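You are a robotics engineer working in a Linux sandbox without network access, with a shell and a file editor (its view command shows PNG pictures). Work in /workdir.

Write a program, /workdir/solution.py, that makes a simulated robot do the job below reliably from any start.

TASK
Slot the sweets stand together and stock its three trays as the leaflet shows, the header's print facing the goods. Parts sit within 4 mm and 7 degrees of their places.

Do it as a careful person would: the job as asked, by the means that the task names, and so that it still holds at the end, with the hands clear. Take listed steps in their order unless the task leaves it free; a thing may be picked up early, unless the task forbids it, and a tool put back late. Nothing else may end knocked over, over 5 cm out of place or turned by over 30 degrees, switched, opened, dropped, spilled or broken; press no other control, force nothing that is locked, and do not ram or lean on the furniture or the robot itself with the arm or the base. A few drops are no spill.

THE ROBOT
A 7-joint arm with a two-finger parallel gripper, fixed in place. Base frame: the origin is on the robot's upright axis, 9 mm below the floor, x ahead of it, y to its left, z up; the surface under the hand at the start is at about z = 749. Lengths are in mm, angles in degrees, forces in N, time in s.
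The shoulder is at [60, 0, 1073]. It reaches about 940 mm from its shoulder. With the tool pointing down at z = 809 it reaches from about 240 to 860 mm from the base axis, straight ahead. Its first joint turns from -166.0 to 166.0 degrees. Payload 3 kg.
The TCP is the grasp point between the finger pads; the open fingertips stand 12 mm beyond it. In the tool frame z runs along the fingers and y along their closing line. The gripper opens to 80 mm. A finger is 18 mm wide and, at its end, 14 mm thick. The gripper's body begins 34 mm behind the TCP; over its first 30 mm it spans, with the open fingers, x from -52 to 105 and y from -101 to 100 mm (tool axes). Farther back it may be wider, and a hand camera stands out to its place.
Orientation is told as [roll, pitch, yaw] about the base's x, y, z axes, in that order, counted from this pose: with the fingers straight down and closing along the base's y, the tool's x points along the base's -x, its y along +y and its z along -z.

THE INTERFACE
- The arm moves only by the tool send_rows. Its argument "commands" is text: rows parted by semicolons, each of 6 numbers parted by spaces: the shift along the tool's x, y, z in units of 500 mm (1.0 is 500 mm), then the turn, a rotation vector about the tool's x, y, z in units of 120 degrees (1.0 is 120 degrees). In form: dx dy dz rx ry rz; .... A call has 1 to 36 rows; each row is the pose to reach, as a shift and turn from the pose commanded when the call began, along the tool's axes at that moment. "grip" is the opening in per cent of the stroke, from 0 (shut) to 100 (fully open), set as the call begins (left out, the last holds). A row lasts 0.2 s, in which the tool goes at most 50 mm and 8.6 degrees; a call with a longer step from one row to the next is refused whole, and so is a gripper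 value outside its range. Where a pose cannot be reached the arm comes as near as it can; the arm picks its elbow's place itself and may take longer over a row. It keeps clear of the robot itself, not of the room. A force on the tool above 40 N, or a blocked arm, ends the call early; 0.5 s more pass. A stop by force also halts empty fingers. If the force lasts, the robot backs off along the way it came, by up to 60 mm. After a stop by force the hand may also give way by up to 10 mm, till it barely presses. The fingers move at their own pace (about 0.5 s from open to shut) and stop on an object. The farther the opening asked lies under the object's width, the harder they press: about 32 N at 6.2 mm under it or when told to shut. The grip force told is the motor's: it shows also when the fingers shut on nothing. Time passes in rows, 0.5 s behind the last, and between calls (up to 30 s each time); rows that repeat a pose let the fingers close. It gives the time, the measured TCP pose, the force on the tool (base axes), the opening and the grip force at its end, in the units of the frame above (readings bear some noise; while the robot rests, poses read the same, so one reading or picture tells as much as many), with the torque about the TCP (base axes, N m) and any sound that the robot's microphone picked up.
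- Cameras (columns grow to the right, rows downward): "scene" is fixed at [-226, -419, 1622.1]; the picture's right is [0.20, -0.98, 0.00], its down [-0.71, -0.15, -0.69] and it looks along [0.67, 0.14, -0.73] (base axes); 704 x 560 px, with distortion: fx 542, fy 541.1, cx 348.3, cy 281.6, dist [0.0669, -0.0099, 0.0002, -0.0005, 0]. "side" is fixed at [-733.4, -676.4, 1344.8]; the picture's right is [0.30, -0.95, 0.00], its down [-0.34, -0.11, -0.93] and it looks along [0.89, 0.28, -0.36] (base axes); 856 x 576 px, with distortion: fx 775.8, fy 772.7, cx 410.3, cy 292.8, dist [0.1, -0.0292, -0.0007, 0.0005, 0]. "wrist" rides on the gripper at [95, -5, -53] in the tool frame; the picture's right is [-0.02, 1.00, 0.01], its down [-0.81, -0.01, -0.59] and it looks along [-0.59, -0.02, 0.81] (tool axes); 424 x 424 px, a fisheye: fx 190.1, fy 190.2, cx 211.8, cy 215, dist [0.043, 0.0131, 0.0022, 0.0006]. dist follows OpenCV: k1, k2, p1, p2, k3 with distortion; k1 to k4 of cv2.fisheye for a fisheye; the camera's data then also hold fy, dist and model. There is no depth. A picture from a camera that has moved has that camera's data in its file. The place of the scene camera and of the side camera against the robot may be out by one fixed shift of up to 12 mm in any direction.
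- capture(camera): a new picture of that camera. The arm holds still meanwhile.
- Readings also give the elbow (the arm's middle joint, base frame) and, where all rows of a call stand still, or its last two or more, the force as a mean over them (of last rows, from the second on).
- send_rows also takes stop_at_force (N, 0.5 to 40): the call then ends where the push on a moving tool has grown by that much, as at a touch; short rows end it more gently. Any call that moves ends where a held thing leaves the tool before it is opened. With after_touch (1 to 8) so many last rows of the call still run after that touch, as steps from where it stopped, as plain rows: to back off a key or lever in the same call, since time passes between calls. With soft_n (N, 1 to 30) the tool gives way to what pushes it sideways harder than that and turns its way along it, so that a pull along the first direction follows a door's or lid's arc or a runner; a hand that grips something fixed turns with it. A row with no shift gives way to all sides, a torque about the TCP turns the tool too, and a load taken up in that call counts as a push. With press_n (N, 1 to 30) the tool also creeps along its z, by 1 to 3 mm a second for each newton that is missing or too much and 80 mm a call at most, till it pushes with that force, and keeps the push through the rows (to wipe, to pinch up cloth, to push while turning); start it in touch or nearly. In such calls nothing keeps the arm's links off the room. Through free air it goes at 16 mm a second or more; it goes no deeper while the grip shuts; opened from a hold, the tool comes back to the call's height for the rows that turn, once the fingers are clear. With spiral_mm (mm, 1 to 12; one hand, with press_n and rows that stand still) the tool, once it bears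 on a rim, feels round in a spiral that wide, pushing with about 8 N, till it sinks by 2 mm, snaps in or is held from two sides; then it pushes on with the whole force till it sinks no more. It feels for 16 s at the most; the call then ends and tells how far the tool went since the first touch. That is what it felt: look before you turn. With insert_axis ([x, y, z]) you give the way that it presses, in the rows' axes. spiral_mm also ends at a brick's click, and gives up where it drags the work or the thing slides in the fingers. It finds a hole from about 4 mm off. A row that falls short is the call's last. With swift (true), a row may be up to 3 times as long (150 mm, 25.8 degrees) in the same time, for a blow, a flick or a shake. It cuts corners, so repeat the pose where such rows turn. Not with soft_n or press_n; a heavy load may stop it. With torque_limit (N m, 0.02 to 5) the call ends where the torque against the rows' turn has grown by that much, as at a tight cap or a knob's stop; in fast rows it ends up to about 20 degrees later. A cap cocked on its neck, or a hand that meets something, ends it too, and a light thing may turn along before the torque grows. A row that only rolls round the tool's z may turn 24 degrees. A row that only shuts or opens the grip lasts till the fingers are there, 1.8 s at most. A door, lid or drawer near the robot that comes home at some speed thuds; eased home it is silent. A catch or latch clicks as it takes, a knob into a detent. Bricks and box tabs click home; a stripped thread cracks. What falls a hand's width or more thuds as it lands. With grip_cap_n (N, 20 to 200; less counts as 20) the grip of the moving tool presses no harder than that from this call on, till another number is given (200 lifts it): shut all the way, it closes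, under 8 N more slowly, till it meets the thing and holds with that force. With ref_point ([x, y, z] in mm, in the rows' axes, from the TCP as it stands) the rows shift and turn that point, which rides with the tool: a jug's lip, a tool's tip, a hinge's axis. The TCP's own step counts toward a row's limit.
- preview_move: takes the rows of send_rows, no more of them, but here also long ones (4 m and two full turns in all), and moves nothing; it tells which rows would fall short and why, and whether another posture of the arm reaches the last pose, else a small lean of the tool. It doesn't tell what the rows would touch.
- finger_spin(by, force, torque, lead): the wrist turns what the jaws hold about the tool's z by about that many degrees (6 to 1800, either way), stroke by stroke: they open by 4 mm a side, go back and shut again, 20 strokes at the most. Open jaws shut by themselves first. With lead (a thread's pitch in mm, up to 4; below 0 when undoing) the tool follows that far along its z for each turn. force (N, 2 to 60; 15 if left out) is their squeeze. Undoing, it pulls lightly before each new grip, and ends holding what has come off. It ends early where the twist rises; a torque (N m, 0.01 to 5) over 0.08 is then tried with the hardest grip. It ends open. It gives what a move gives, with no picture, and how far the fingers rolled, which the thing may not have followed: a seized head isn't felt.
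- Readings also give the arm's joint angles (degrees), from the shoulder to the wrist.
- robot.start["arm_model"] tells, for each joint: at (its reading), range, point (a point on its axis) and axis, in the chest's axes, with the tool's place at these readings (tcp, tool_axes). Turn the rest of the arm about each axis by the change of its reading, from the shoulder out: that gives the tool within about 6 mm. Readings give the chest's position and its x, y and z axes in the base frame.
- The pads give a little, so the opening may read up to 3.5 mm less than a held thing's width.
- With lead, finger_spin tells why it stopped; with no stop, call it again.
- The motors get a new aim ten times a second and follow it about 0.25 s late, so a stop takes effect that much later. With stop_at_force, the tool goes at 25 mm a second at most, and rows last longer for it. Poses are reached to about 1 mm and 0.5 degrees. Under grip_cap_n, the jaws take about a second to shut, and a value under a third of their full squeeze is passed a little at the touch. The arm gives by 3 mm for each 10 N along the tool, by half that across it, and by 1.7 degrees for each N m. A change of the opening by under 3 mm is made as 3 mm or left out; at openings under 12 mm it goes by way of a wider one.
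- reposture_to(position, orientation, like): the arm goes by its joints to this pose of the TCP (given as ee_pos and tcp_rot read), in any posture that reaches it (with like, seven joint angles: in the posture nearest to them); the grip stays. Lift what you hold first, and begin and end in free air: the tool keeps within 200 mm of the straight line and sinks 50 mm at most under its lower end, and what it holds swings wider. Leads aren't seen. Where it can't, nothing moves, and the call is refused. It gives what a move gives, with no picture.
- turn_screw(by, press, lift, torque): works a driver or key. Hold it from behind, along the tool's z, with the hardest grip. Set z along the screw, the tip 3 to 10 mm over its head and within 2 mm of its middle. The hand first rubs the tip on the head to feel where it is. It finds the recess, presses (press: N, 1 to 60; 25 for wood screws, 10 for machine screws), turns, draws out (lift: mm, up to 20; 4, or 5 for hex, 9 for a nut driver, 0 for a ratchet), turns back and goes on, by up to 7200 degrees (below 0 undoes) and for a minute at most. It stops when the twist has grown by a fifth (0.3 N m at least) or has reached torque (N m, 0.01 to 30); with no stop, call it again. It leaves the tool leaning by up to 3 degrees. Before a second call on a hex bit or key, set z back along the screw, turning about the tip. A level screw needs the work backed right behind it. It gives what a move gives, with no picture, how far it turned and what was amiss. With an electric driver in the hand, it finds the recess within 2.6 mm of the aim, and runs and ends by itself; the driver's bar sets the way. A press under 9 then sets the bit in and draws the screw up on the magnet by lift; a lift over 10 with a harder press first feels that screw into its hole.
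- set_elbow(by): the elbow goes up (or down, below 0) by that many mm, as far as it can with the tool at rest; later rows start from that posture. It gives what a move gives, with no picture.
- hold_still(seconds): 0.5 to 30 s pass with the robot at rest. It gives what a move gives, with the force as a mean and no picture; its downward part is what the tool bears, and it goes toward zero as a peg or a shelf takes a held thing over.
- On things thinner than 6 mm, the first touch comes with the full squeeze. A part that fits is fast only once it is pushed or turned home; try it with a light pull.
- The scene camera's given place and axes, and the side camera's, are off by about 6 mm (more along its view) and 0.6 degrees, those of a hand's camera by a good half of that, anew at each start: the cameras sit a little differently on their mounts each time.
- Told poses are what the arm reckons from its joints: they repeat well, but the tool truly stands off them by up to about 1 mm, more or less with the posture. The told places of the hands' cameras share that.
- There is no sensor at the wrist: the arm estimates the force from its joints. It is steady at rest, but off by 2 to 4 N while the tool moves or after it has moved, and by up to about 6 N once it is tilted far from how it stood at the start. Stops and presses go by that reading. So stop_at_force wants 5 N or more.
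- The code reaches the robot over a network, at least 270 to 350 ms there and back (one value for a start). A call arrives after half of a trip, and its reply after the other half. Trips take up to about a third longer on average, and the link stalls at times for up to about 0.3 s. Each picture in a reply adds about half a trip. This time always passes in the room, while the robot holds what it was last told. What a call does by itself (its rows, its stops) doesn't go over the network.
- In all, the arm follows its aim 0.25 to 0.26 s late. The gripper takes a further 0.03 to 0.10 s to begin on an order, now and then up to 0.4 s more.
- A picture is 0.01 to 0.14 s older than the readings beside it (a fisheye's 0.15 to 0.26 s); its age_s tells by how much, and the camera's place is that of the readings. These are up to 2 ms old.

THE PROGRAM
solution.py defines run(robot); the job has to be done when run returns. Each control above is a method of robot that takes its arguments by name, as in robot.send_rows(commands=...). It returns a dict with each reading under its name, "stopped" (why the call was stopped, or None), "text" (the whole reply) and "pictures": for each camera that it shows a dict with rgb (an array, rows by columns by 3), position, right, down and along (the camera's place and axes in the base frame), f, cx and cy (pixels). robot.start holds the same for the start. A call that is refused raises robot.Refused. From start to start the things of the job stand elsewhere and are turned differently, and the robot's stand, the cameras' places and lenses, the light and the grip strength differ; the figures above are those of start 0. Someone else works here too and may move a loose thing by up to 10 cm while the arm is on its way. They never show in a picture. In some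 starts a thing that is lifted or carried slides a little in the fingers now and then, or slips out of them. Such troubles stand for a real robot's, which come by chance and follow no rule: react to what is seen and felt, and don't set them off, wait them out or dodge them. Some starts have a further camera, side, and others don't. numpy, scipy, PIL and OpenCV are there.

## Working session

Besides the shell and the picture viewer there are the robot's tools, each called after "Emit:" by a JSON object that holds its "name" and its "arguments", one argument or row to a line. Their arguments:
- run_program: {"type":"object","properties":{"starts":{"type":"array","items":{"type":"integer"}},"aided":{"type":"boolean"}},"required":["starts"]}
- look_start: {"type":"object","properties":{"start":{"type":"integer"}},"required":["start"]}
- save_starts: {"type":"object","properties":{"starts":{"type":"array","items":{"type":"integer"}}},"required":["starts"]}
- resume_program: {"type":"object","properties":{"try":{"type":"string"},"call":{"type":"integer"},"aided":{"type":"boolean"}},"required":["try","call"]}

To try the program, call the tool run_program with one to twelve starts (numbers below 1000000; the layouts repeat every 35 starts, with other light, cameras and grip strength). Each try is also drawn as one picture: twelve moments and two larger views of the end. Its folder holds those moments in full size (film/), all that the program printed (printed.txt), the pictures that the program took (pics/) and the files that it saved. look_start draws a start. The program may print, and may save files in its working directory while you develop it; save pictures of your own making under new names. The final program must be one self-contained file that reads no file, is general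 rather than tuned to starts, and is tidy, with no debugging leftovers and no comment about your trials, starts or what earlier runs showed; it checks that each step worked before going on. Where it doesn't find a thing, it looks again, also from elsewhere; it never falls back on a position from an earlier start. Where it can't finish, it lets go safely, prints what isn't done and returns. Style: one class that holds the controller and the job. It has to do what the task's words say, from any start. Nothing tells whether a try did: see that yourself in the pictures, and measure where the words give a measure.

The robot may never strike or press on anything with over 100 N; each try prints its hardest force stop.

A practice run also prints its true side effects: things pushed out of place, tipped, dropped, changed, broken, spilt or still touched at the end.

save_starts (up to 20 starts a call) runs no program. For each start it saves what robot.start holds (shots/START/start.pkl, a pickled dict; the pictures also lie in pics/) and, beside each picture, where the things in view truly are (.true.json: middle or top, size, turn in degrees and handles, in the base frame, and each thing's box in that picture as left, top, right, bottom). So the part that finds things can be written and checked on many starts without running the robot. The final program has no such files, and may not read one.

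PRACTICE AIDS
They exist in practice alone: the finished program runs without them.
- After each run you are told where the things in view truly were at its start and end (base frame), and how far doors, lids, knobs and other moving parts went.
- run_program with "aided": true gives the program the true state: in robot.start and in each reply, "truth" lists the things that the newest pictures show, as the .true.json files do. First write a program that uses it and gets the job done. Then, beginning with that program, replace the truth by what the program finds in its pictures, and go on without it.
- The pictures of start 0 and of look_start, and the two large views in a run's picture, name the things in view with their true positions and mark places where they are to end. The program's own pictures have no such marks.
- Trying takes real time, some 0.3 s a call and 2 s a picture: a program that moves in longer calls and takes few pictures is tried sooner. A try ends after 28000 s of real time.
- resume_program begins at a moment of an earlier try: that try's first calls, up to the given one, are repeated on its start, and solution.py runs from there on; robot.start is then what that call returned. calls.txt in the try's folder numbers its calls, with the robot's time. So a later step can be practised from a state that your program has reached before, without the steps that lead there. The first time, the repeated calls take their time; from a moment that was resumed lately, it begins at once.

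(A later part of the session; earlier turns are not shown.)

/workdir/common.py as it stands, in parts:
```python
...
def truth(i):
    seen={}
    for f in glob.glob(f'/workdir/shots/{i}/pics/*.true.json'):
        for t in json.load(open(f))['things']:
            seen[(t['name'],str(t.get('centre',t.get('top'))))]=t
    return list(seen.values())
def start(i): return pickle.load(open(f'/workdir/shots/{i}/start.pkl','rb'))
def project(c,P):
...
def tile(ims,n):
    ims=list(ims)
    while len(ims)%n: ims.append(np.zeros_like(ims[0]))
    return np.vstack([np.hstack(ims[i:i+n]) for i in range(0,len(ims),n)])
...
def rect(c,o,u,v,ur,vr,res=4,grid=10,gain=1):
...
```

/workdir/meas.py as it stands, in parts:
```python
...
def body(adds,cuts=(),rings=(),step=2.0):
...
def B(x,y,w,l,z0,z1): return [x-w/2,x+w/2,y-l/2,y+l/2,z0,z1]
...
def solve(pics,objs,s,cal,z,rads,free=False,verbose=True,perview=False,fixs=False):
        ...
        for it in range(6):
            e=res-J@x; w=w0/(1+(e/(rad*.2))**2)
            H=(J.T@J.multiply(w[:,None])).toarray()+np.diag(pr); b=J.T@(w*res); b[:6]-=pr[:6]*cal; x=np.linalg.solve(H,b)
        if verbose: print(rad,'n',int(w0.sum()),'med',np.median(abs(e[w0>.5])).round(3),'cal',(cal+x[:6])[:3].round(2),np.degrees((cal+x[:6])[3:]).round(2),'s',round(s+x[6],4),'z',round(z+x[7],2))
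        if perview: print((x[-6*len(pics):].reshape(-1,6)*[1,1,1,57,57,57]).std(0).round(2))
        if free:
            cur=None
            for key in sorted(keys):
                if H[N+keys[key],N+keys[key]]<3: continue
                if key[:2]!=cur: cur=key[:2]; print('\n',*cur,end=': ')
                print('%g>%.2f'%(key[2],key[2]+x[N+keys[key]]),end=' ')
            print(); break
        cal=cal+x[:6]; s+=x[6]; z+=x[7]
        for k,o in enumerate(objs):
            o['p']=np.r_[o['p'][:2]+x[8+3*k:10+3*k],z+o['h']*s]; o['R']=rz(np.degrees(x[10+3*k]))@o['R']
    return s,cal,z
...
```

View /workdir/v/a.png

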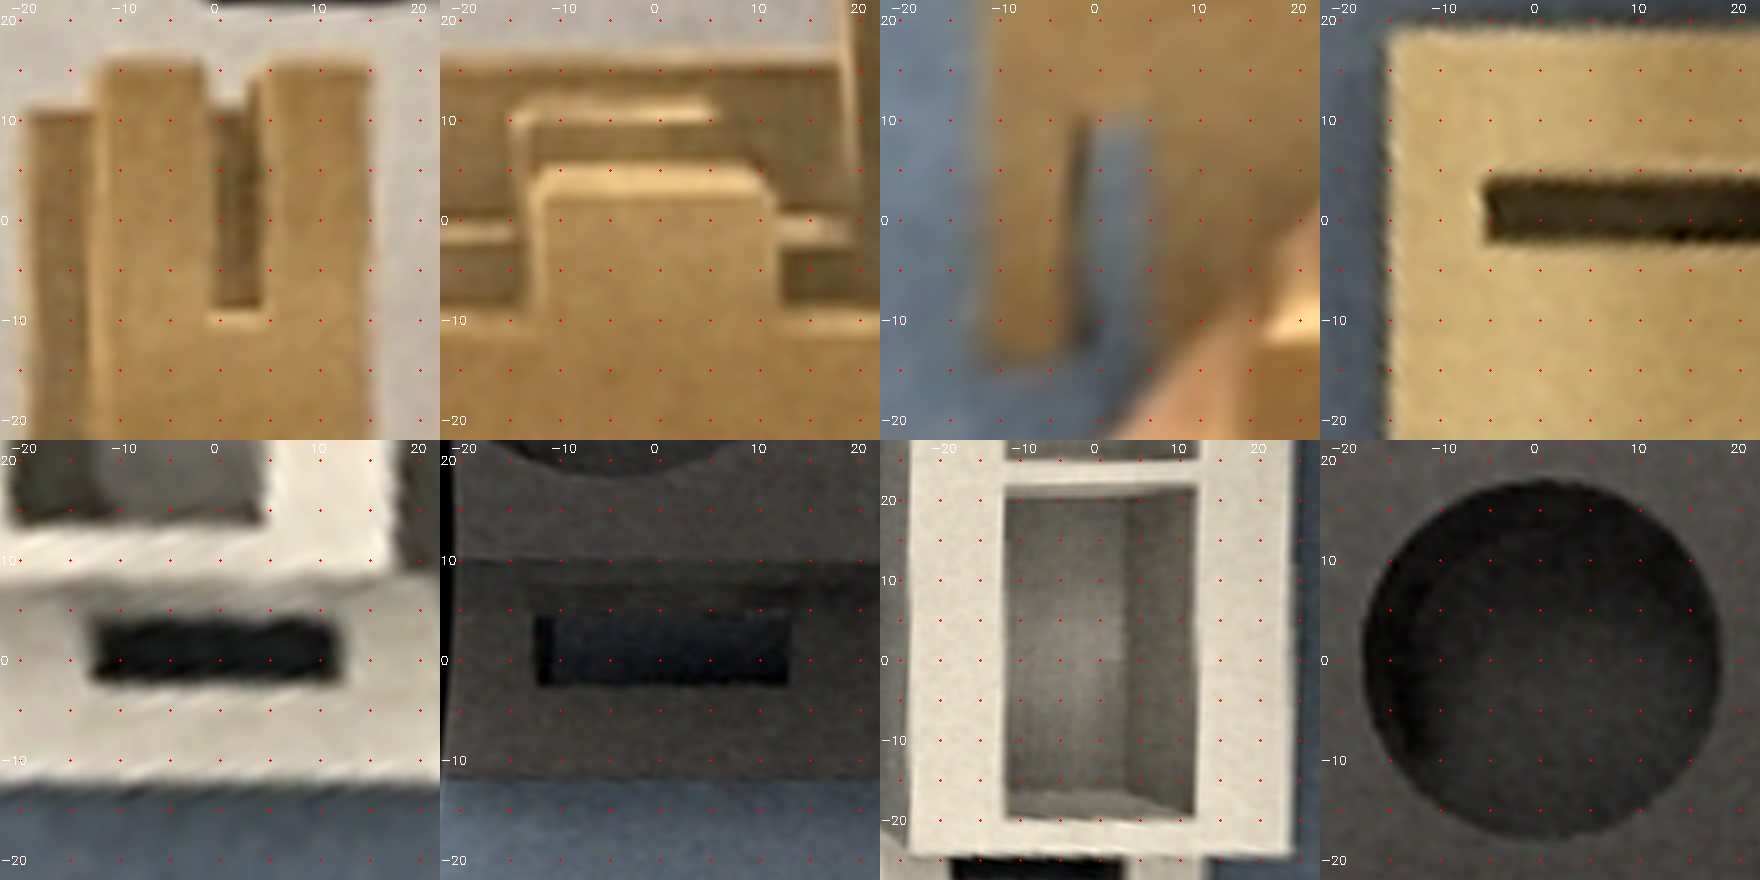

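```bash
cd /workdir; cat >> meas.py <<'E'
def tray(pockets=(),rings=()):
    return body([B(0,0,48,232,0,21),B(0,0,48,270,0,5)],[B(0,122,25.5,7.5,0,5),B(0,-122,25.5,7.5,0,5)]+list(pockets),rings)
M=dict(
 white=tray([B(0,45*i,24,42,5,21) for i in range(-2,3)]),
 brown=tray([B(0,56*(i-1.5),34,53,5,21) for i in range(4)]),
 black=tray([],[(0,45*i,21,18) for i in range(-2,3)]),
 board=body([[-90,90,-3,3,0,26],[-39,90,-3,3,0,56],[13,90,-3,3,0,86],[65,90,-3,3,0,180],B(-65,0,24,6,0,40),B(-13,0,24,6,0,70),B(39,0,24,6,0,100)],[B(78,0,5,6,155,180)]),
 header=body([B(0,0,4,270,0,100)],[B(0,122,4,7,0,25),B(0,-122,4,7,0,25)]),
 base=body([B(0,0,200,280,0,18)],[B(0,122,181,6.6,4,18),B(0,-122,181,6.6,4,18)]),
 rack=body([B(0,0,200,100,0,23)]))
E
python3 - <<'E'
import meas
from meas import *
L=[b['pictures']['wrist'] for a,b in pickle.load(open('runs/004_start2/log.pkl','rb'))]
s,cal,z,objs=pickle.load(open('fit2b.pkl','rb'))
for o in objs:o['m']=M[o['name']]
s,cal,z=solve(L,objs,.935,cal,z,[3,2,2])
src=open('meas.py').read().replace('<3: continue','<.9: continue'); exec(src)
solve(L,objs,s,cal,z,[2],free=True,perview=True)
for o in objs: print(o['name'],o['p'].round(1),np.degrees(np.arctan2(o['R'][1,0],o['R'][0,0])).round(2))
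pickle.dump((s,cal,z,objs),open('fit2b.pkl','wb'))
cv2.imwrite('v/a.png',tile([cv2.resize(L[i]['rgb'][...,::-1],None,fx=1.4,fy=1.4,interpolation=cv2.INTER_CUBIC) for i in [3,31,32]],3))
E
```

```text
3 n 51699 med 0.192 cal [ 2.88 -0.48 -5.71] [-0.55  0.36 -0.06] s 0.9341 z 736.56
2 n 51467 med 0.182 cal [ 2.9  -0.46 -5.72] [-0.55  0.36 -0.06] s 0.9343 z 736.56
2 n 51470 med 0.182 cal [ 2.91 -0.46 -5.72] [-0.55  0.36 -0.06] s 0.9343 z 736.56
2 n 51468 med 0.127 cal [ 3.06 -0.12 -5.81] [-0.5   0.33 -0.1 ] s 0.9343 z 736.74
[0.15 0.16 0.11 0.01 0.01 0.01]

 base x: -100>-99.97 -90.5>-90.69 100>100.08 
 base y: -140>-140.04 -125.3>-125.40 -118.7>-118.98 118.7>118.90 125.3>125.35 140>140.16 
 base z: 0>0.01 4>3.44 18>17.77 
 black cx: 0>0.01 
 black cy: -90>-90.17 -45>-45.18 0>-0.03 45>45.04 90>90.17 
 black r: 18>18.00 
 black x: -24>-23.93 -12.75>-12.66 12.75>12.74 24>23.84 
 black y: -135>-135.27 -125.75>-125.84 -118.25>-117.84 -116>-115.57 116>115.57 125.75>125.71 135>135.17 
 black z: 0>0.44 5>4.93 21>21.03 
 board x: -90>-90.43 -77>-76.95 -53>-53.17 -39>-39.06 -25>-25.44 -1>-1.21 13>12.91 27>27.16 51>51.09 65>65.18 75.5>75.70 80.5>80.38 90>90.86 
 board y: -3>-2.93 3>2.93 
 board z: 26>25.57 40>39.60 56>55.75 70>69.84 86>85.93 100>100.03 180>180.45 
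 brown x: -24>-23.85 -17>-17.16 -12.75>-12.68 12.75>12.67 17>17.16 24>23.86 
 brown y: -135>-134.94 -125.75>-125.83 -116>-115.53 -110.5>-110.74 -57.5>-57.41 -54.5>-54.73 -1.5>-1.36 1.5>1.40 54.5>54.67 57.5>57.42 110.5>110.79 116>115.63 125.75>125.71 135>135.08 
 brown z: 0>0.22 5>5.13 21>20.73 
 header x: -2>-1.96 2>1.96 
 header y: -135>-135.06 -125.5>-125.53 -118.5>-118.53 118.5>118.49 135>135.05 
 header z: 0>0.23 100>99.84 
 rack x: -100>-100.10 100>100.10 
 rack y: -50>-50.00 50>50.00 
 rack z: 0>0.15 23>22.67 
 white x: -24>-23.89 -12.75>-12.69 -12>-12.01 12>12.16 12.75>12.35 24>24.07 
 white y: -135>-134.99 -125.75>-125.86 -116>-115.52 -111>-111.25 -69>-69.11 -66>-66.24 -24>-24.07 -21>-21.24 21>21.09 24>23.91 66>66.15 69>69.00 111>111.24 116>115.61 118.25>118.80 125.75>125.70 135>135.02 
 white z: 0>0.86 5>5.25 21>20.93 
white [450.6 299.4 736.6] -20.65
black [373.2 376.2 736.6] -17.78
brown [542.1 262.9 736.6] -7.46
board [614.7 307.4 741.2] 75.97
board [646.4 299.4 741.2] 75.93
header [678.3 291.8 741.2] -13.99
rack [646.4 300.  736.6] 76.04
base [463.6 -29.6 736.6] -20.54
```

View /workdir/v/a.png

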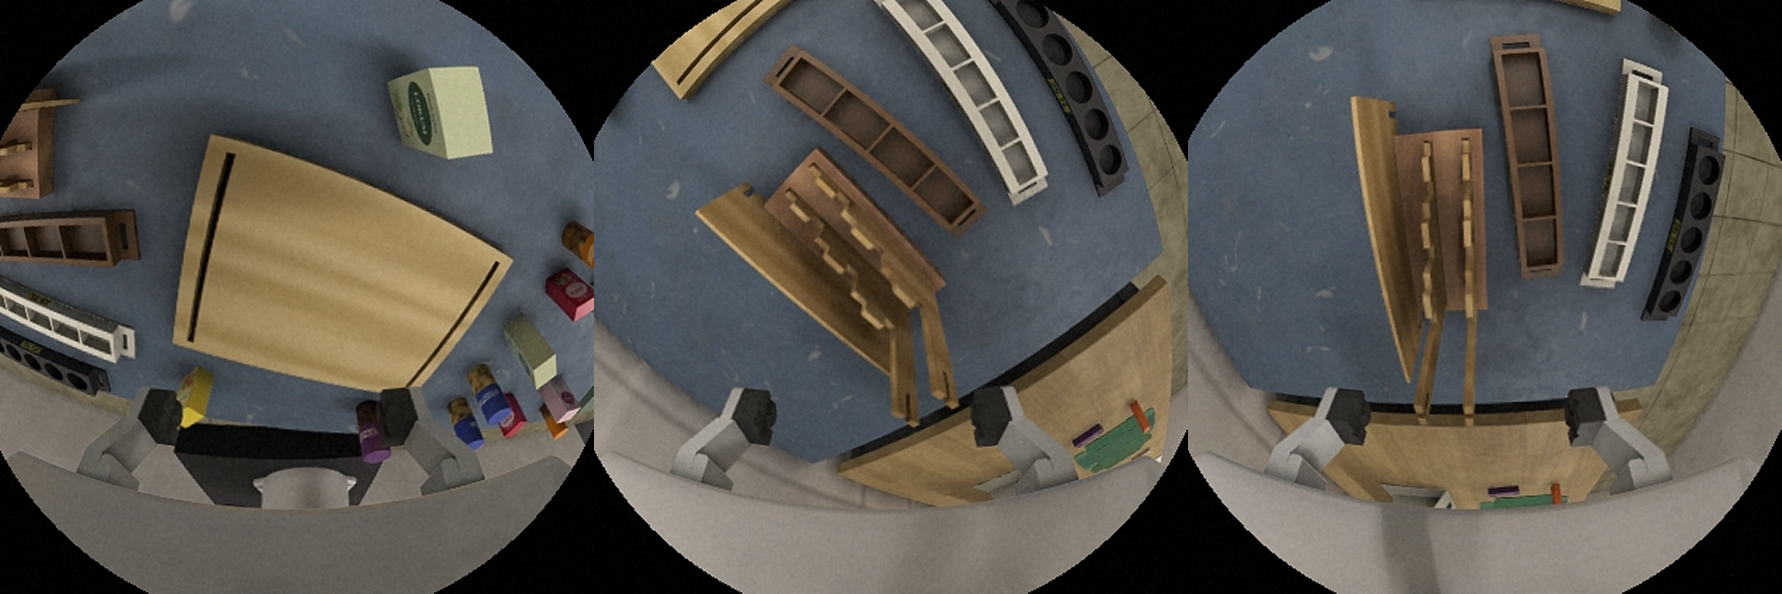

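```bash
cd /workdir; python3 - <<'E'
from common import *
ims=[]
for i in [19,13,5]:
    s=start(i);c=s['pictures']['side']
    ims.append(rect(c,s['ee_pos'],[-1,0,0],[0,0,1],(-100,130),(-30,150),2.5,10))
    w=s['pictures']['wrist']; print((w['position']-s['ee_pos'])*[-1,1,-1])
cand=[]
for i in range(35):
    s=start(i)
    for cam in ['side','scene']:
        c=s['pictures'][cam];d=c['position']-s['ee_pos'];uv=project(c,np.array(s['ee_pos'])+[0,0,100])
        if uv[1]>0 and 60<uv[0]<650: cand.append((abs(d[0])/np.linalg.norm(d),i,cam))
cand.sort(reverse=True);print(cand[:4])
for _,i,cam in cand[:1]:
    s=start(i);ims.append(rect(s['pictures'][cam],s['ee_pos'],[0,1,0],[0,0,1],(-115,115),(-30,150),2.5,10))
for i in [12,11]:
    ims.append(cv2.resize(start(i)['pictures']['side']['rgb'][60:,100:760,::-1],(575,450)))
cv2.imwrite('v/a.png',tile(ims,3))
P=np.array([(start(i)['pictures']['wrist']['position']-start(i)['ee_pos'])*[-1,1,-1] for i in range(35)]);print(P.min(0),P.max(0))
P=np.array([(start(i)['pictures']['wrist']['along']) for i in range(35)]);print(P.min(0),P.max(0))
D=[]
for i in range(35):
    g=np.array([t['centre'][:2] for t in truth(i) if 'pack' in t['name'] or 'tube' in t['name']]);d=np.linalg.norm(g[:,None]-g,axis=2)+np.eye(len(g))*1e3;D.append(d.min())
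print(np.sort(D).round())
E
```

```text
[ 88.7   1.1 -51. ]
[ 83.    4.3 -50. ]
[ 93.6   3.  -52.2]
[(np.float64(0.9556625751327862), 34, 'side'), (np.float64(0.8816430238347978), 19, 'scene'), (np.float64(0.872590944003905), 0, 'side'), (np.float64(0.8612437520715497), 14, 'side')]
[ 83.   -5.5 -53.9] [ 94.    7.  -47.6]
[ 0.493  -0.0693 -0.868 ] [ 0.6301  0.0733 -0.7765]
[44. 44. 50. 51. 53. 55. 56. 56. 56. 57. 58. 58. 59. 59. 60. 60. 60. 61.
 61. 62. 62. 62. 64. 65. 66. 66. 67. 68. 72. 76. 78. 78. 80. 92. 96.]
```

View /workdir/v/a.png

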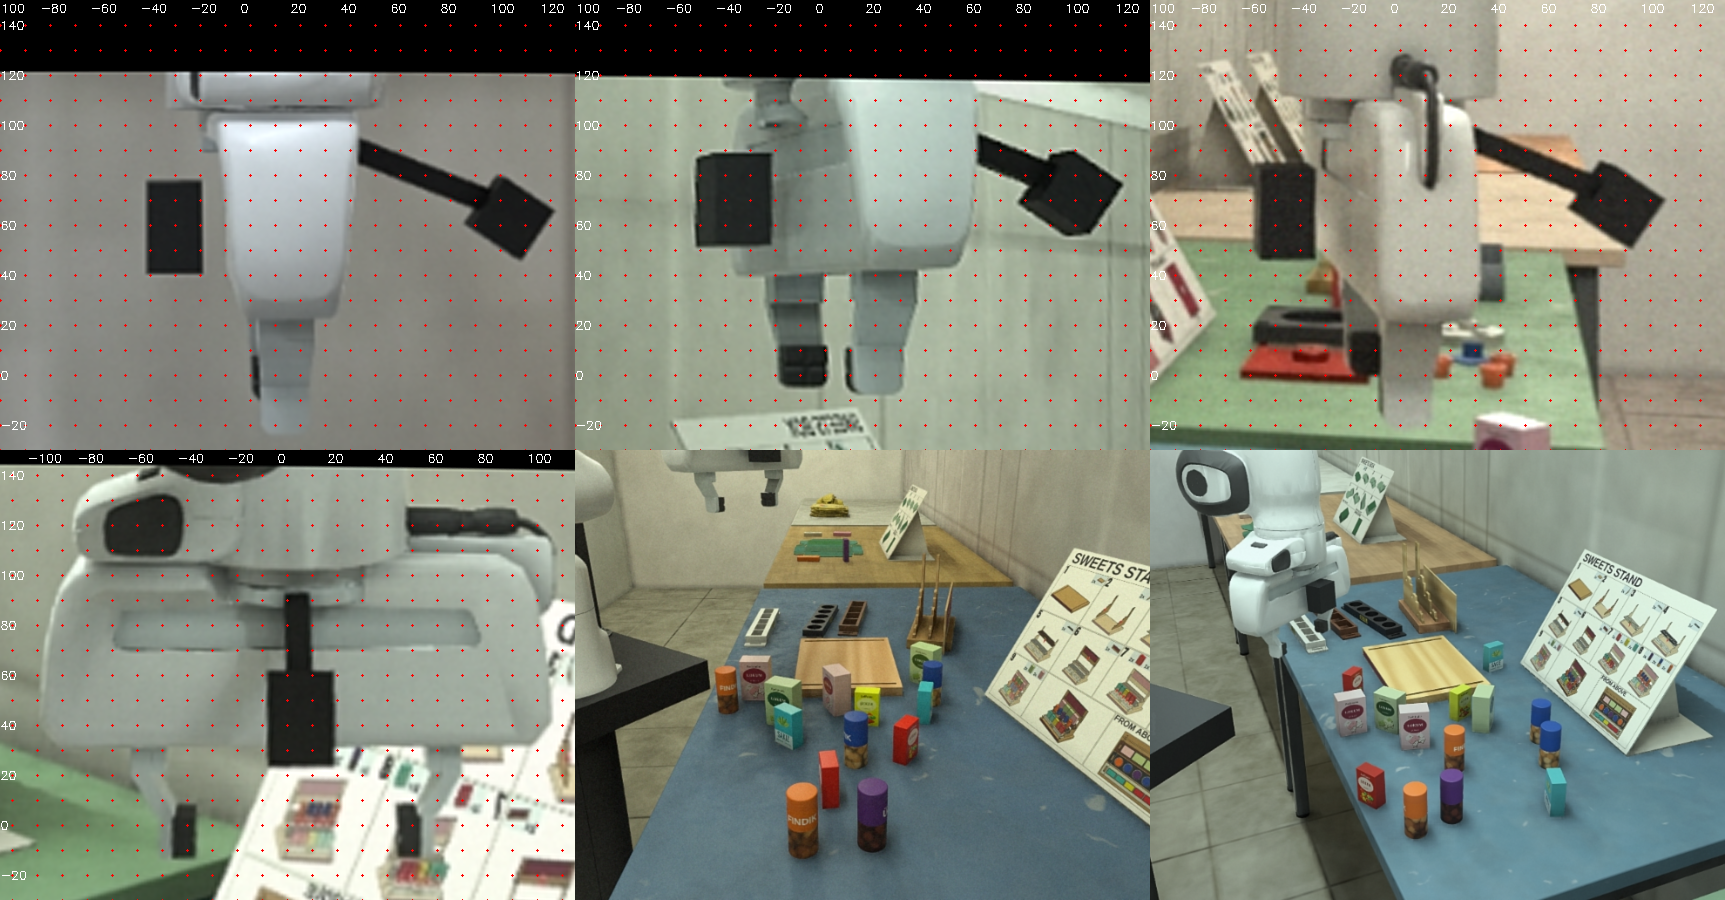

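```bash
cd /workdir
python3 - <<'E'
from common import *
for i in range(35):
    s=start(i);c=s['pictures']['scene'];P=c['position']+c['along']*(740-c['position'][2])/c['along'][2]
    az=np.degrees(np.arctan2(P[1],P[0]-60));A=[np.degrees(np.arctan2(t['centre'][1],t['centre'][0]-60)) for t in truth(i)]
    print('%d:%.0f %.0f..%.0f'%(i,az,min(A)-az,max(A)-az),end=' | ')
E
cat > solution.py <<'E'
import numpy as np, pickle, cv2, sys
sys.path.insert(0,'/workdir')
from common import project
from scipy.spatial.transform import Rotation as Rot
R0=np.diag([-1.,1,-1])
def rz(a): return Rot.from_euler('z',a,degrees=True).as_matrix()
def ori(yaw,pitch=0,roll=0): return Rot.from_euler('xyz',[roll,pitch,yaw],degrees=True).as_matrix()@R0
class C:
    def __init__(s,r):
        s.r=r; s.last=r.start; s.p,s.R=s.pose(); s.log=[]; s.e=np.zeros(3)
    def pose(s):
        return np.array(s.last['ee_pos'],float),Rot.from_euler('xyz',s.last['tcp_rot'],degrees=True).as_matrix()@R0
    def go(s,p,yaw,pitch=0,roll=0,**k):
        p=np.array(p,float); az=np.degrees(np.arctan2(p[1],p[0]-60))
        e=np.array([(yaw-az+135)%360-135+az,pitch,roll])
        cyl=lambda q:np.array([np.hypot(q[0]-60,q[1]),np.arctan2(q[1],q[0]-60),q[2]])
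        a,b=cyl(s.p),cyl(p)
        n=max(1,int(np.ceil(max(np.linalg.norm((b-a)*[1,max(a[0],b[0]),1])/48,np.linalg.norm(e-s.e)/8.2))))
        rows=[]
        for i in range(n):
            f=(i+1)/n; R=ori(*(s.e+f*(e-s.e))); c=a+f*(b-a); q=np.array([60+c[0]*np.cos(c[1]),c[0]*np.sin(c[1]),c[2]])
            rows.append(np.r_[s.R.T@(q-s.p)/500,Rot.from_matrix(s.R.T@R).as_rotvec(degrees=True)/120])
        s.last=s.r.send_rows(commands=';'.join(' '.join('%.5f'%v for v in r) for r in rows),**k)
        s.p,s.R,s.e=p,R,e
        q,Q=s.pose()
        if np.linalg.norm(q-p)>4: s.p,s.R=q,Q; print(s.last['text'])
    def snap(s,cam='wrist'):
        r=s.r.capture(camera=cam); s.log.append((s.last,r))
def run(robot):
    c=C(robot); z=740
    sc=robot.start['pictures']['scene'];P=sc['position']+sc['along']*(z-sc['position'][2])/sc['along'][2]
    az=np.degrees(np.arctan2(P[1],P[0]-60))
    for a in az+np.array([-55,-33,-11,11,33,55]):
        c.go(np.array([60,0,z+370])+rz(a)@[500,0,0],a); c.snap()
    c.snap('scene')
    G=np.stack(np.meshgrid(np.arange(-200,1000,3.),np.arange(-900,1000,3.),[z+17],indexing='ij'),-1)[:,:,0]
    best=None
    for _,r in c.log[:6]:
        w=r['pictures']['wrist'];m=project(w,G).astype(np.float32)
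        im=cv2.remap(w['rgb'],m,None,1).astype(int)
        k=((im[...,0]>1.2*im[...,2])&(im[...,0]>70)).astype(np.uint8)
        k=cv2.morphologyEx(cv2.morphologyEx(k,cv2.MORPH_CLOSE,np.ones((4,4))),cv2.MORPH_OPEN,cv2.getStructuringElement(2,(35,35)))
        for ct in cv2.findContours(k,0,1)[0]:
            (u,v),sz,an=cv2.minAreaRect(ct); e=abs(min(sz)*3-192)+abs(max(sz)*3-268)
            if best is None or e<best[0]: best=(e,G[int(v),int(u)])
    base=best[1]; az=np.degrees(np.arctan2(base[1],base[0]-60))
    for yaw,pitch,roll,d in [(0,0,0,290),(-90,0,0,290),(0,-25,0,330),(0,0,25,330),(0,0,-25,330),(90,0,0,290),(180,0,0,290)]:
        R=ori(az+yaw,pitch,roll); cam=base-R@np.array([-0.3,0,0.954])*d
        c.go(cam-R@np.array([90,0,-52]),az+yaw,pitch,roll); c.snap()
    pickle.dump(dict(log=c.log,base=base,start=robot.start),open('log.pkl','wb'))
E
```

```text
0:-25 -55..31 | 1:16 -52..43 | 2:-2 -71..52 | 3:-52 -42..56 | 4:55 -58..36 | 5:-7 -60..53 | 6:9 -67..46 | 7:23 -60..42 | 8:4 -45..50 | 9:46 -43..46 | 10:23 -51..42 | 11:57 -50..35 | 12:37 -47..44 | 13:51 -62..38 | 14:39 -56..44 | 15:42 -43..39 | 16:59 -50..44 | 17:27 -47..46 | 18:9 -55..55 | 19:52 -58..39 | 20:60 -53..39 | 21:18 -50..47 | 22:-2 -48..55 | 23:17 -58..44 | 24:33 -47..37 | 25:12 -66..46 | 26:50 -55..33 | 27:53 -37..37 | 28:52 -43..39 | 29:24 -49..29 | 30:42 -33..46 | 31:16 -40..36 | 32:54 -52..41 | 33:4 -65..48 | 34:64 -43..28 | 
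```

Emit:
{"name": "run_program", "arguments": {
  "starts": [0,1,3,4,5,6],
  "aided": true
}}

```text
start 0: the program crashed; ended at 23 s after 16 calls; force stops 0; side effects: none; picture: runs/005_start0/film.png
truly, at the start (base frame, mm): side board middle [891.0, -168.0, 840.0], turned -77.0 degrees; side board middle [899.0, -201.0, 840.0], turned -77.0 degrees; white stand tray middle [807.0, -40.0, 759.0], turned -126.0 degrees; mint gum pack middle [413.0, -689.0, 778.0], turned -106.0 degrees; mint gum pack middle [173.0, -663.0, 778.0], turned 176.0 degrees; lemon drop pack middle [292.0, -704.0, 778.0], turned -169.0 degrees; cherry drop pack middle [793.0, -302.0, 778.0], turned 114.0 degrees; cherry drop pack middle [529.0, -549.0, 778.0], turned -72.0 degrees; black stand tray middle [689.0, 62.0, 759.0], turned -127.0 degrees; hazelnut tube middle [404.0, -411.0, 785.0], turned -151.0 degrees; peanut tube middle [206.0, -480.0, 785.0], turned -18.0 degrees; raisin tube middle [519.0, -124.0, 785.0], turned 129.0 degrees; peanut tube middle [343.0, -484.0, 785.0], turned 139.0 degrees; hazelnut tube middle [455.0, -488.0, 785.0], turned 47.0 degrees; brown stand tray middle [743.0, 12.0, 759.0], turned -131.0 degrees; rose delight pack middle [360.0, -607.0, 785.0], turned -113.0 degrees
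truly, at the end (base frame, mm): side board middle [891.0, -168.0, 840.0], turned -77.0 degrees; side board middle [899.0, -201.0, 840.0], turned -77.0 degrees; white stand tray middle [807.0, -40.0, 759.0], turned -126.0 degrees; mint gum pack middle [413.0, -689.0, 778.0], turned -106.0 degrees; mint gum pack middle [173.0, -663.0, 778.0], turned 176.0 degrees; lemon drop pack middle [292.0, -704.0, 778.0], turned -169.0 degrees; cherry drop pack middle [793.0, -302.0, 778.0], turned 114.0 degrees; cherry drop pack middle [529.0, -549.0, 778.0], turned -72.0 degrees; black stand tray middle [689.0, 62.0, 759.0], turned -127.0 degrees; hazelnut tube middle [404.0, -411.0, 785.0], turned -151.0 degrees; peanut tube middle [206.0, -480.0, 785.0], turned -18.0 degrees; raisin tube middle [519.0, -124.0, 785.0], turned 129.0 degrees; peanut tube middle [343.0, -484.0, 785.0], turned 139.0 degrees; hazelnut tube middle [455.0, -488.0, 785.0], turned 47.0 degrees; brown stand tray middle [743.0, 12.0, 759.0], turned -131.0 degrees; rose delight pack middle [360.0, -607.0, 785.0], turned -113.0 degrees
t: 21.6
ee_pos: [847.1, -94.0, 1010.7]
tcp_rot: [-0.1, -0.1, -6.5]
ft_force: [-0.4, 0.8, -2.3]
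ft_torque: [-0.13, -0.05, 0.01]
width: 80.2
finger_force: 0.0
joint angles: [-7.1, 65.4, 1.4, 23.9, -1.4, 90.7, -0.1]
elbow: [378.8, -37.9, 1130.0]
out of reach, approached as far as the arm can: row 14 (row 14: the arm is stretched; short by 3.0 mm and 0.0 degrees)
joints allow a turn about the tool's z of: [120.0, -210.0]
chest position: [-0.0, -0.1, 1073.1]
chest axes: [[1.0, -0.0001, 0.0], [0.0001, 1.0, 0.0], [0.0, 0.0, 1.0]]
Traceback (most recent call last):
  File "solution.py", line 49, in run
    c.go(cam-R@np.array([90,0,-52]),az+yaw,pitch,roll); c.snap()
    ~~~~^^^^^^^^^^^^^^^^^^^^^^^^^^^^^^^^^^^^^^^^^^^^^^
  File "solution.py", line 23, in go
    s.last=s.r.send_rows(commands=';'.join(' '.join('%.5f'%v for v in r) for r in rows),**k)
           ~~~~~~~~~~~~~^^^^^^^^^^^^^^^^^^^^^^^^^^^^^^^^^^^^^^^^^^^^^^^^^^^^^^^^^^^^^^^^^^^^
Refused: row 1 steps farther than a row can; nothing moved

start 1: the program ran to its end; ended at 46 s after 27 calls; force stops 0; side effects: none; picture: runs/005_start1/film.png
truly, at the start (base frame, mm): side board middle [712.0, 428.0, 833.0], turned 34.0 degrees; side board middle [739.0, 447.0, 833.0], turned 34.0 degrees; white stand tray middle [400.0, 507.0, 753.0], turned -71.0 degrees; mint gum pack middle [763.0, 104.0, 772.0], turned -37.0 degrees; mint gum pack middle [560.0, -359.0, 772.0], turned 134.0 degrees; lemon drop pack middle [752.0, -6.0, 772.0], turned -13.0 degrees; cherry drop pack middle [575.0, -28.0, 772.0], turned -1.0 degrees; cherry drop pack middle [726.0, -388.0, 772.0], turned 67.0 degrees; black stand tray middle [325.0, 454.0, 753.0], turned -77.0 degrees; hazelnut tube middle [511.0, -171.0, 779.0], turned 53.0 degrees; peanut tube middle [748.0, -292.0, 779.0], turned 61.0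 degrees; raisin tube middle [494.0, -77.0, 779.0], turned -138.0 degrees; peanut tube middle [569.0, -81.0, 779.0], turned -7.0 degrees; hazelnut tube middle [658.0, -234.0, 779.0], turned -48.0 degrees; brown stand tray middle [521.0, 505.0, 753.0], turned -92.0 degrees; rose delight pack middle [660.0, -65.0, 779.0], turned -136.0 degrees
truly, at the end (base frame, mm): side board middle [712.0, 428.0, 833.0], turned 34.0 degrees; side board middle [739.0, 447.0, 833.0], turned 34.0 degrees; white stand tray middle [400.0, 507.0, 753.0], turned -71.0 degrees; mint gum pack middle [763.0, 104.0, 772.0], turned -37.0 degrees; mint gum pack middle [560.0, -359.0, 772.0], turned 134.0 degrees; lemon drop pack middle [752.0, -6.0, 772.0], turned -13.0 degrees; cherry drop pack middle [575.0, -28.0, 772.0], turned -1.0 degrees; cherry drop pack middle [726.0, -388.0, 772.0], turned 67.0 degrees; black stand tray middle [325.0, 454.0, 753.0], turned -77.0 degrees; hazelnut tube middle [511.0, -171.0, 779.0], turned 53.0 degrees; peanut tube middle [748.0, -292.0, 779.0], turned 61.0 degrees; raisin tube middle [494.0, -77.0, 779.0], turned -138.0 degrees; peanut tube middle [569.0, -81.0, 779.0], turned -7.0 degrees; hazelnut tube middle [658.0, -234.0, 779.0], turned -48.0 degrees; brown stand tray middle [521.0, 505.0, 753.0], turned -92.0 degrees; rose delight pack middle [660.0, -65.0, 779.0], turned -136.0 degrees

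start 3: the program ran to its end; ended at 42 s after 27 calls; force stops 0; side effects: none; picture: runs/005_start3/film.png
truly, at the start (base frame, mm): side board middle [673.0, -102.0, 827.0], turned -36.0 degrees; side board middle [701.0, -122.0, 827.0], turned -36.0 degrees; white stand tray middle [547.0, 31.0, 744.0], turned -117.0 degrees; mint gum pack middle [79.0, -543.0, 763.0], turned 128.0 degrees; mint gum pack middle [21.0, -620.0, 763.0], turned 11.0 degrees; lemon drop pack middle [253.0, -392.0, 763.0], turned 46.0 degrees; cherry drop pack middle [94.0, -446.0, 763.0], turned -38.0 degrees; cherry drop pack middle [97.0, -390.0, 763.0], turned -30.0 degrees; black stand tray middle [411.0, -25.0, 744.0], turned 49.0 degrees; hazelnut tube middle [203.0, -505.0, 771.0], turned 74.0 degrees; peanut tube middle [213.0, -317.0, 771.0], turned 169.0 degrees; raisin tube middle [217.0, -255.0, 771.0], turned -133.0 degrees; peanut tube middle [233.0, -606.0, 771.0], turned -154.0 degrees; hazelnut tube middle [151.0, -283.0, 771.0], turned -60.0 degrees; brown stand tray middle [636.0, -16.0, 744.0], turned -126.0 degrees; rose delight pack middle [141.0, -657.0, 770.0], turned -28.0 degrees
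truly, at the end (base frame, mm): side board middle [673.0, -102.0, 827.0], turned -36.0 degrees; side board middle [701.0, -122.0, 827.0], turned -36.0 degrees; white stand tray middle [547.0, 31.0, 744.0], turned -117.0 degrees; mint gum pack middle [79.0, -543.0, 763.0], turned 128.0 degrees; mint gum pack middle [21.0, -620.0, 763.0], turned 11.0 degrees; lemon drop pack middle [253.0, -392.0, 763.0], turned 46.0 degrees; cherry drop pack middle [94.0, -446.0, 763.0], turned -38.0 degrees; cherry drop pack middle [97.0, -390.0, 763.0], turned -30.0 degrees; black stand tray middle [411.0, -25.0, 744.0], turned 49.0 degrees; hazelnut tube middle [203.0, -505.0, 771.0], turned 74.0 degrees; peanut tube middle [213.0, -317.0, 771.0], turned 169.0 degrees; raisin tube middle [217.0, -255.0, 771.0], turned -133.0 degrees; peanut tube middle [233.0, -606.0, 771.0], turned -154.0 degrees; hazelnut tube middle [151.0, -283.0, 771.0], turned -60.0 degrees; brown stand tray middle [636.0, -16.0, 744.0], turned -126.0 degrees; rose delight pack middle [141.0, -657.0, 770.0], turned -28.0 degrees

start 4: the program crashed; ended at 27 s after 20 calls; force stops 0; side effects: none; picture: runs/005_start4/film.png
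truly, at the start (base frame, mm): side board middle [172.0, 747.0, 841.0], turned 39.0 degrees; side board middle [199.0, 769.0, 841.0], turned 39.0 degrees; white stand tray middle [69.0, 642.0, 757.0], turned -42.0 degrees; mint gum pack middle [641.0, 468.0, 776.0], turned -127.0 degrees; mint gum pack middle [369.0, 145.0, 776.0], turned -47.0 degrees; lemon drop pack middle [739.0, 251.0, 776.0], turned 76.0 degrees; cherry drop pack middle [613.0, -27.0, 776.0], turned -87.0 degrees; cherry drop pack middle [568.0, 182.0, 776.0], turned -40.0 degrees; black stand tray middle [47.0, 557.0, 757.0], turned -46.0 degrees; hazelnut tube middle [191.0, 421.0, 784.0], turned -11.0 degrees; peanut tube middle [428.0, 147.0, 784.0], turned 109.0 degrees; raisin tube middle [625.0, 262.0, 784.0], turned -79.0 degrees; peanut tube middle [645.0, 109.0, 784.0], turned -127.0 degrees; hazelnut tube middle [778.0, 152.0, 784.0], turned 139.0 degrees; brown stand tray middle [115.0, 708.0, 757.0], turned -46.0 degrees; rose delight pack middle [485.0, 299.0, 783.0], turned 148.0 degrees
truly, at the end (base frame, mm): side board middle [172.0, 747.0, 841.0], turned 39.0 degrees; side board middle [199.0, 769.0, 841.0], turned 39.0 degrees; white stand tray middle [69.0, 642.0, 757.0], turned -42.0 degrees; mint gum pack middle [641.0, 468.0, 776.0], turned -127.0 degrees; mint gum pack middle [369.0, 145.0, 776.0], turned -47.0 degrees; lemon drop pack middle [739.0, 251.0, 776.0], turned 76.0 degrees; cherry drop pack middle [613.0, -27.0, 776.0], turned -87.0 degrees; cherry drop pack middle [568.0, 182.0, 776.0], turned -40.0 degrees; black stand tray middle [47.0, 557.0, 757.0], turned -46.0 degrees; hazelnut tube middle [191.0, 421.0, 784.0], turned -11.0 degrees; peanut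 tube middle [428.0, 147.0, 784.0], turned 109.0 degrees; raisin tube middle [625.0, 262.0, 784.0], turned -79.0 degrees; peanut tube middle [645.0, 109.0, 784.0], turned -127.0 degrees; hazelnut tube middle [778.0, 152.0, 784.0], turned 139.0 degrees; brown stand tray middle [115.0, 708.0, 757.0], turned -46.0 degrees; rose delight pack middle [485.0, 299.0, 783.0], turned 148.0 degrees
t: 26.4
ee_pos: [-60.2, 287.7, 989.4]
tcp_rot: [0.1, -20.2, 95.1]
ft_force: [-1.2, 1.3, -1.3]
ft_torque: [0.03, -0.2, -0.13]
width: 80.0
finger_force: 0.0
joint angles: [156.4, -66.6, -50.6, 173.8, -68.0, 60.4, 64.3]
elbow: [332.1, -50.0, 1245.9]
out of reach, approached as far as the arm can: row 10 (row 10: joint 4 at its end (1 is at the shoulder); short by 4.0 mm and 3.0 degrees)
joints allow a turn about the tool's z of: [50.0, -10.0]
chest position: [-0.1, -0.1, 1073.0]
chest axes: [[1.0, 0.0001, 0.0], [-0.0001, 1.0, 0.0], [0.0, 0.0, 1.0]]
Traceback (most recent call last):
  File "solution.py", line 49, in run
    c.go(cam-R@np.array([90,0,-52]),az+yaw,pitch,roll); c.snap()
    ~~~~^^^^^^^^^^^^^^^^^^^^^^^^^^^^^^^^^^^^^^^^^^^^^^
  File "solution.py", line 23, in go
    s.last=s.r.send_rows(commands=';'.join(' '.join('%.5f'%v for v in r) for r in rows),**k)
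           ~~~~~~~~~~~~~^^^^^^^^^^^^^^^^^^^^^^^^^^^^^^^^^^^^^^^^^^^^^^^^^^^^^^^^^^^^^^^^^^^^
Refused: row 1 steps farther than a row can; nothing moved

start 5: the program ran to its end; ended at 43 s after 27 calls; force stops 0; side effects: none; picture: runs/005_start5/film.png
truly, at the start (base frame, mm): side board middle [651.0, 311.0, 828.0], turned -18.0 degrees; side board middle [683.0, 301.0, 828.0], turned -18.0 degrees; white stand tray middle [601.0, 341.0, 747.0], turned 72.0 degrees; mint gum pack middle [339.0, 142.0, 765.0], turned -129.0 degrees; mint gum pack middle [325.0, -333.0, 765.0], turned 64.0 degrees; lemon drop pack middle [385.0, -353.0, 765.0], turned -102.0 degrees; cherry drop pack middle [316.0, 59.0, 765.0], turned 17.0 degrees; cherry drop pack middle [246.0, -307.0, 765.0], turned 39.0 degrees; black stand tray middle [393.0, 344.0, 747.0], turned 70.0 degrees; hazelnut tube middle [301.0, -268.0, 773.0], turned 106.0 degrees; peanut tube middle [598.0, -250.0, 773.0], turned -41.0 degrees; raisin tube middle [529.0, -275.0, 773.0], turned -55.0 degrees; peanut tube middle [565.0, -309.0, 773.0], turned -115.0 degrees; hazelnut tube middle [299.0, 4.0, 773.0], turned 113.0 degrees; brown stand tray middle [484.0, 350.0, 747.0], turned 71.0 degrees; rose delight pack middle [243.0, -431.0, 773.0], turned -56.0 degrees
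truly, at the end (base frame, mm): side board middle [651.0, 311.0, 828.0], turned -18.0 degrees; side board middle [683.0, 301.0, 828.0], turned -18.0 degrees; white stand tray middle [601.0, 341.0, 747.0], turned 72.0 degrees; mint gum pack middle [339.0, 142.0, 765.0], turned -129.0 degrees; mint gum pack middle [325.0, -333.0, 765.0], turned 64.0 degrees; lemon drop pack middle [385.0, -353.0, 765.0], turned -102.0 degrees; cherry drop pack middle [316.0, 59.0, 765.0], turned 17.0 degrees; cherry drop pack middle [246.0, -307.0, 765.0], turned 39.0 degrees; black stand tray middle [393.0, 344.0, 747.0], turned 70.0 degrees; hazelnut tube middle [301.0, -268.0, 773.0], turned 106.0 degrees; peanut tube middle [598.0, -250.0, 773.0], turned -41.0 degrees; raisin tube middle [529.0, -275.0, 773.0], turned -55.0 degrees; peanut tube middle [565.0, -309.0, 773.0], turned -115.0 degrees; hazelnut tube middle [299.0, 4.0, 773.0], turned 113.0 degrees; brown stand tray middle [484.0, 350.0, 747.0], turned 71.0 degrees; rose delight pack middle [243.0, -431.0, 773.0], turned -56.0 degrees

start 6: the program ran to its end; ended at 45 s after 27 calls; force stops 0; side effects: none; picture: runs/005_start6/film.png
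truly, at the start (base frame, mm): side board middle [704.0, 232.0, 833.0], turned -10.0 degrees; side board middle [737.0, 227.0, 833.0], turned -10.0 degrees; white stand tray middle [598.0, 371.0, 752.0], turned -96.0 degrees; mint gum pack middle [376.0, 190.0, 771.0], turned 158.0 degrees; mint gum pack middle [364.0, -211.0, 771.0], turned -87.0 degrees; lemon drop pack middle [669.0, -156.0, 771.0], turned -117.0 degrees; cherry drop pack middle [425.0, -256.0, 771.0], turned -75.0 degrees; cherry drop pack middle [537.0, -171.0, 771.0], turned 101.0 degrees; black stand tray middle [370.0, 435.0, 752.0], turned -87.0 degrees; hazelnut tube middle [676.0, -410.0, 779.0], turned 15.0 degrees; peanut tube middle [716.0, -54.0, 779.0], turned 165.0 degrees; raisin tube middle [454.0, -185.0, 779.0], turned 133.0 degrees; peanut tube middle [400.0, -406.0, 779.0], turned 154.0 degrees; hazelnut tube middle [371.0, -500.0, 779.0], turned 168.0 degrees; brown stand tray middle [479.0, 391.0, 752.0], turned 101.0 degrees; rose delight pack middle [395.0, 3.0, 778.0], turned 114.0 degrees
truly, at the end (base frame, mm): side board middle [704.0, 232.0, 833.0], turned -10.0 degrees; side board middle [737.0, 227.0, 833.0], turned -10.0 degrees; white stand tray middle [598.0, 371.0, 752.0], turned -96.0 degrees; mint gum pack middle [376.0, 190.0, 771.0], turned 158.0 degrees; mint gum pack middle [364.0, -211.0, 771.0], turned -87.0 degrees; lemon drop pack middle [669.0, -156.0, 771.0], turned -117.0 degrees; cherry drop pack middle [425.0, -256.0, 771.0], turned -75.0 degrees; cherry drop pack middle [537.0, -171.0, 771.0], turned 101.0 degrees; black stand tray middle [370.0, 435.0, 752.0], turned -87.0 degrees; hazelnut tube middle [676.0, -410.0, 779.0], turned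 15.0 degrees; peanut tube middle [716.0, -54.0, 779.0], turned 165.0 degrees; raisin tube middle [454.0, -185.0, 779.0], turned 133.0 degrees; peanut tube middle [400.0, -406.0, 779.0], turned 154.0 degrees; hazelnut tube middle [371.0, -500.0, 779.0], turned 168.0 degrees; brown stand tray middle [479.0, 391.0, 752.0], turned 101.0 degrees; rose delight pack middle [395.0, 3.0, 778.0], turned 114.0 degrees
```

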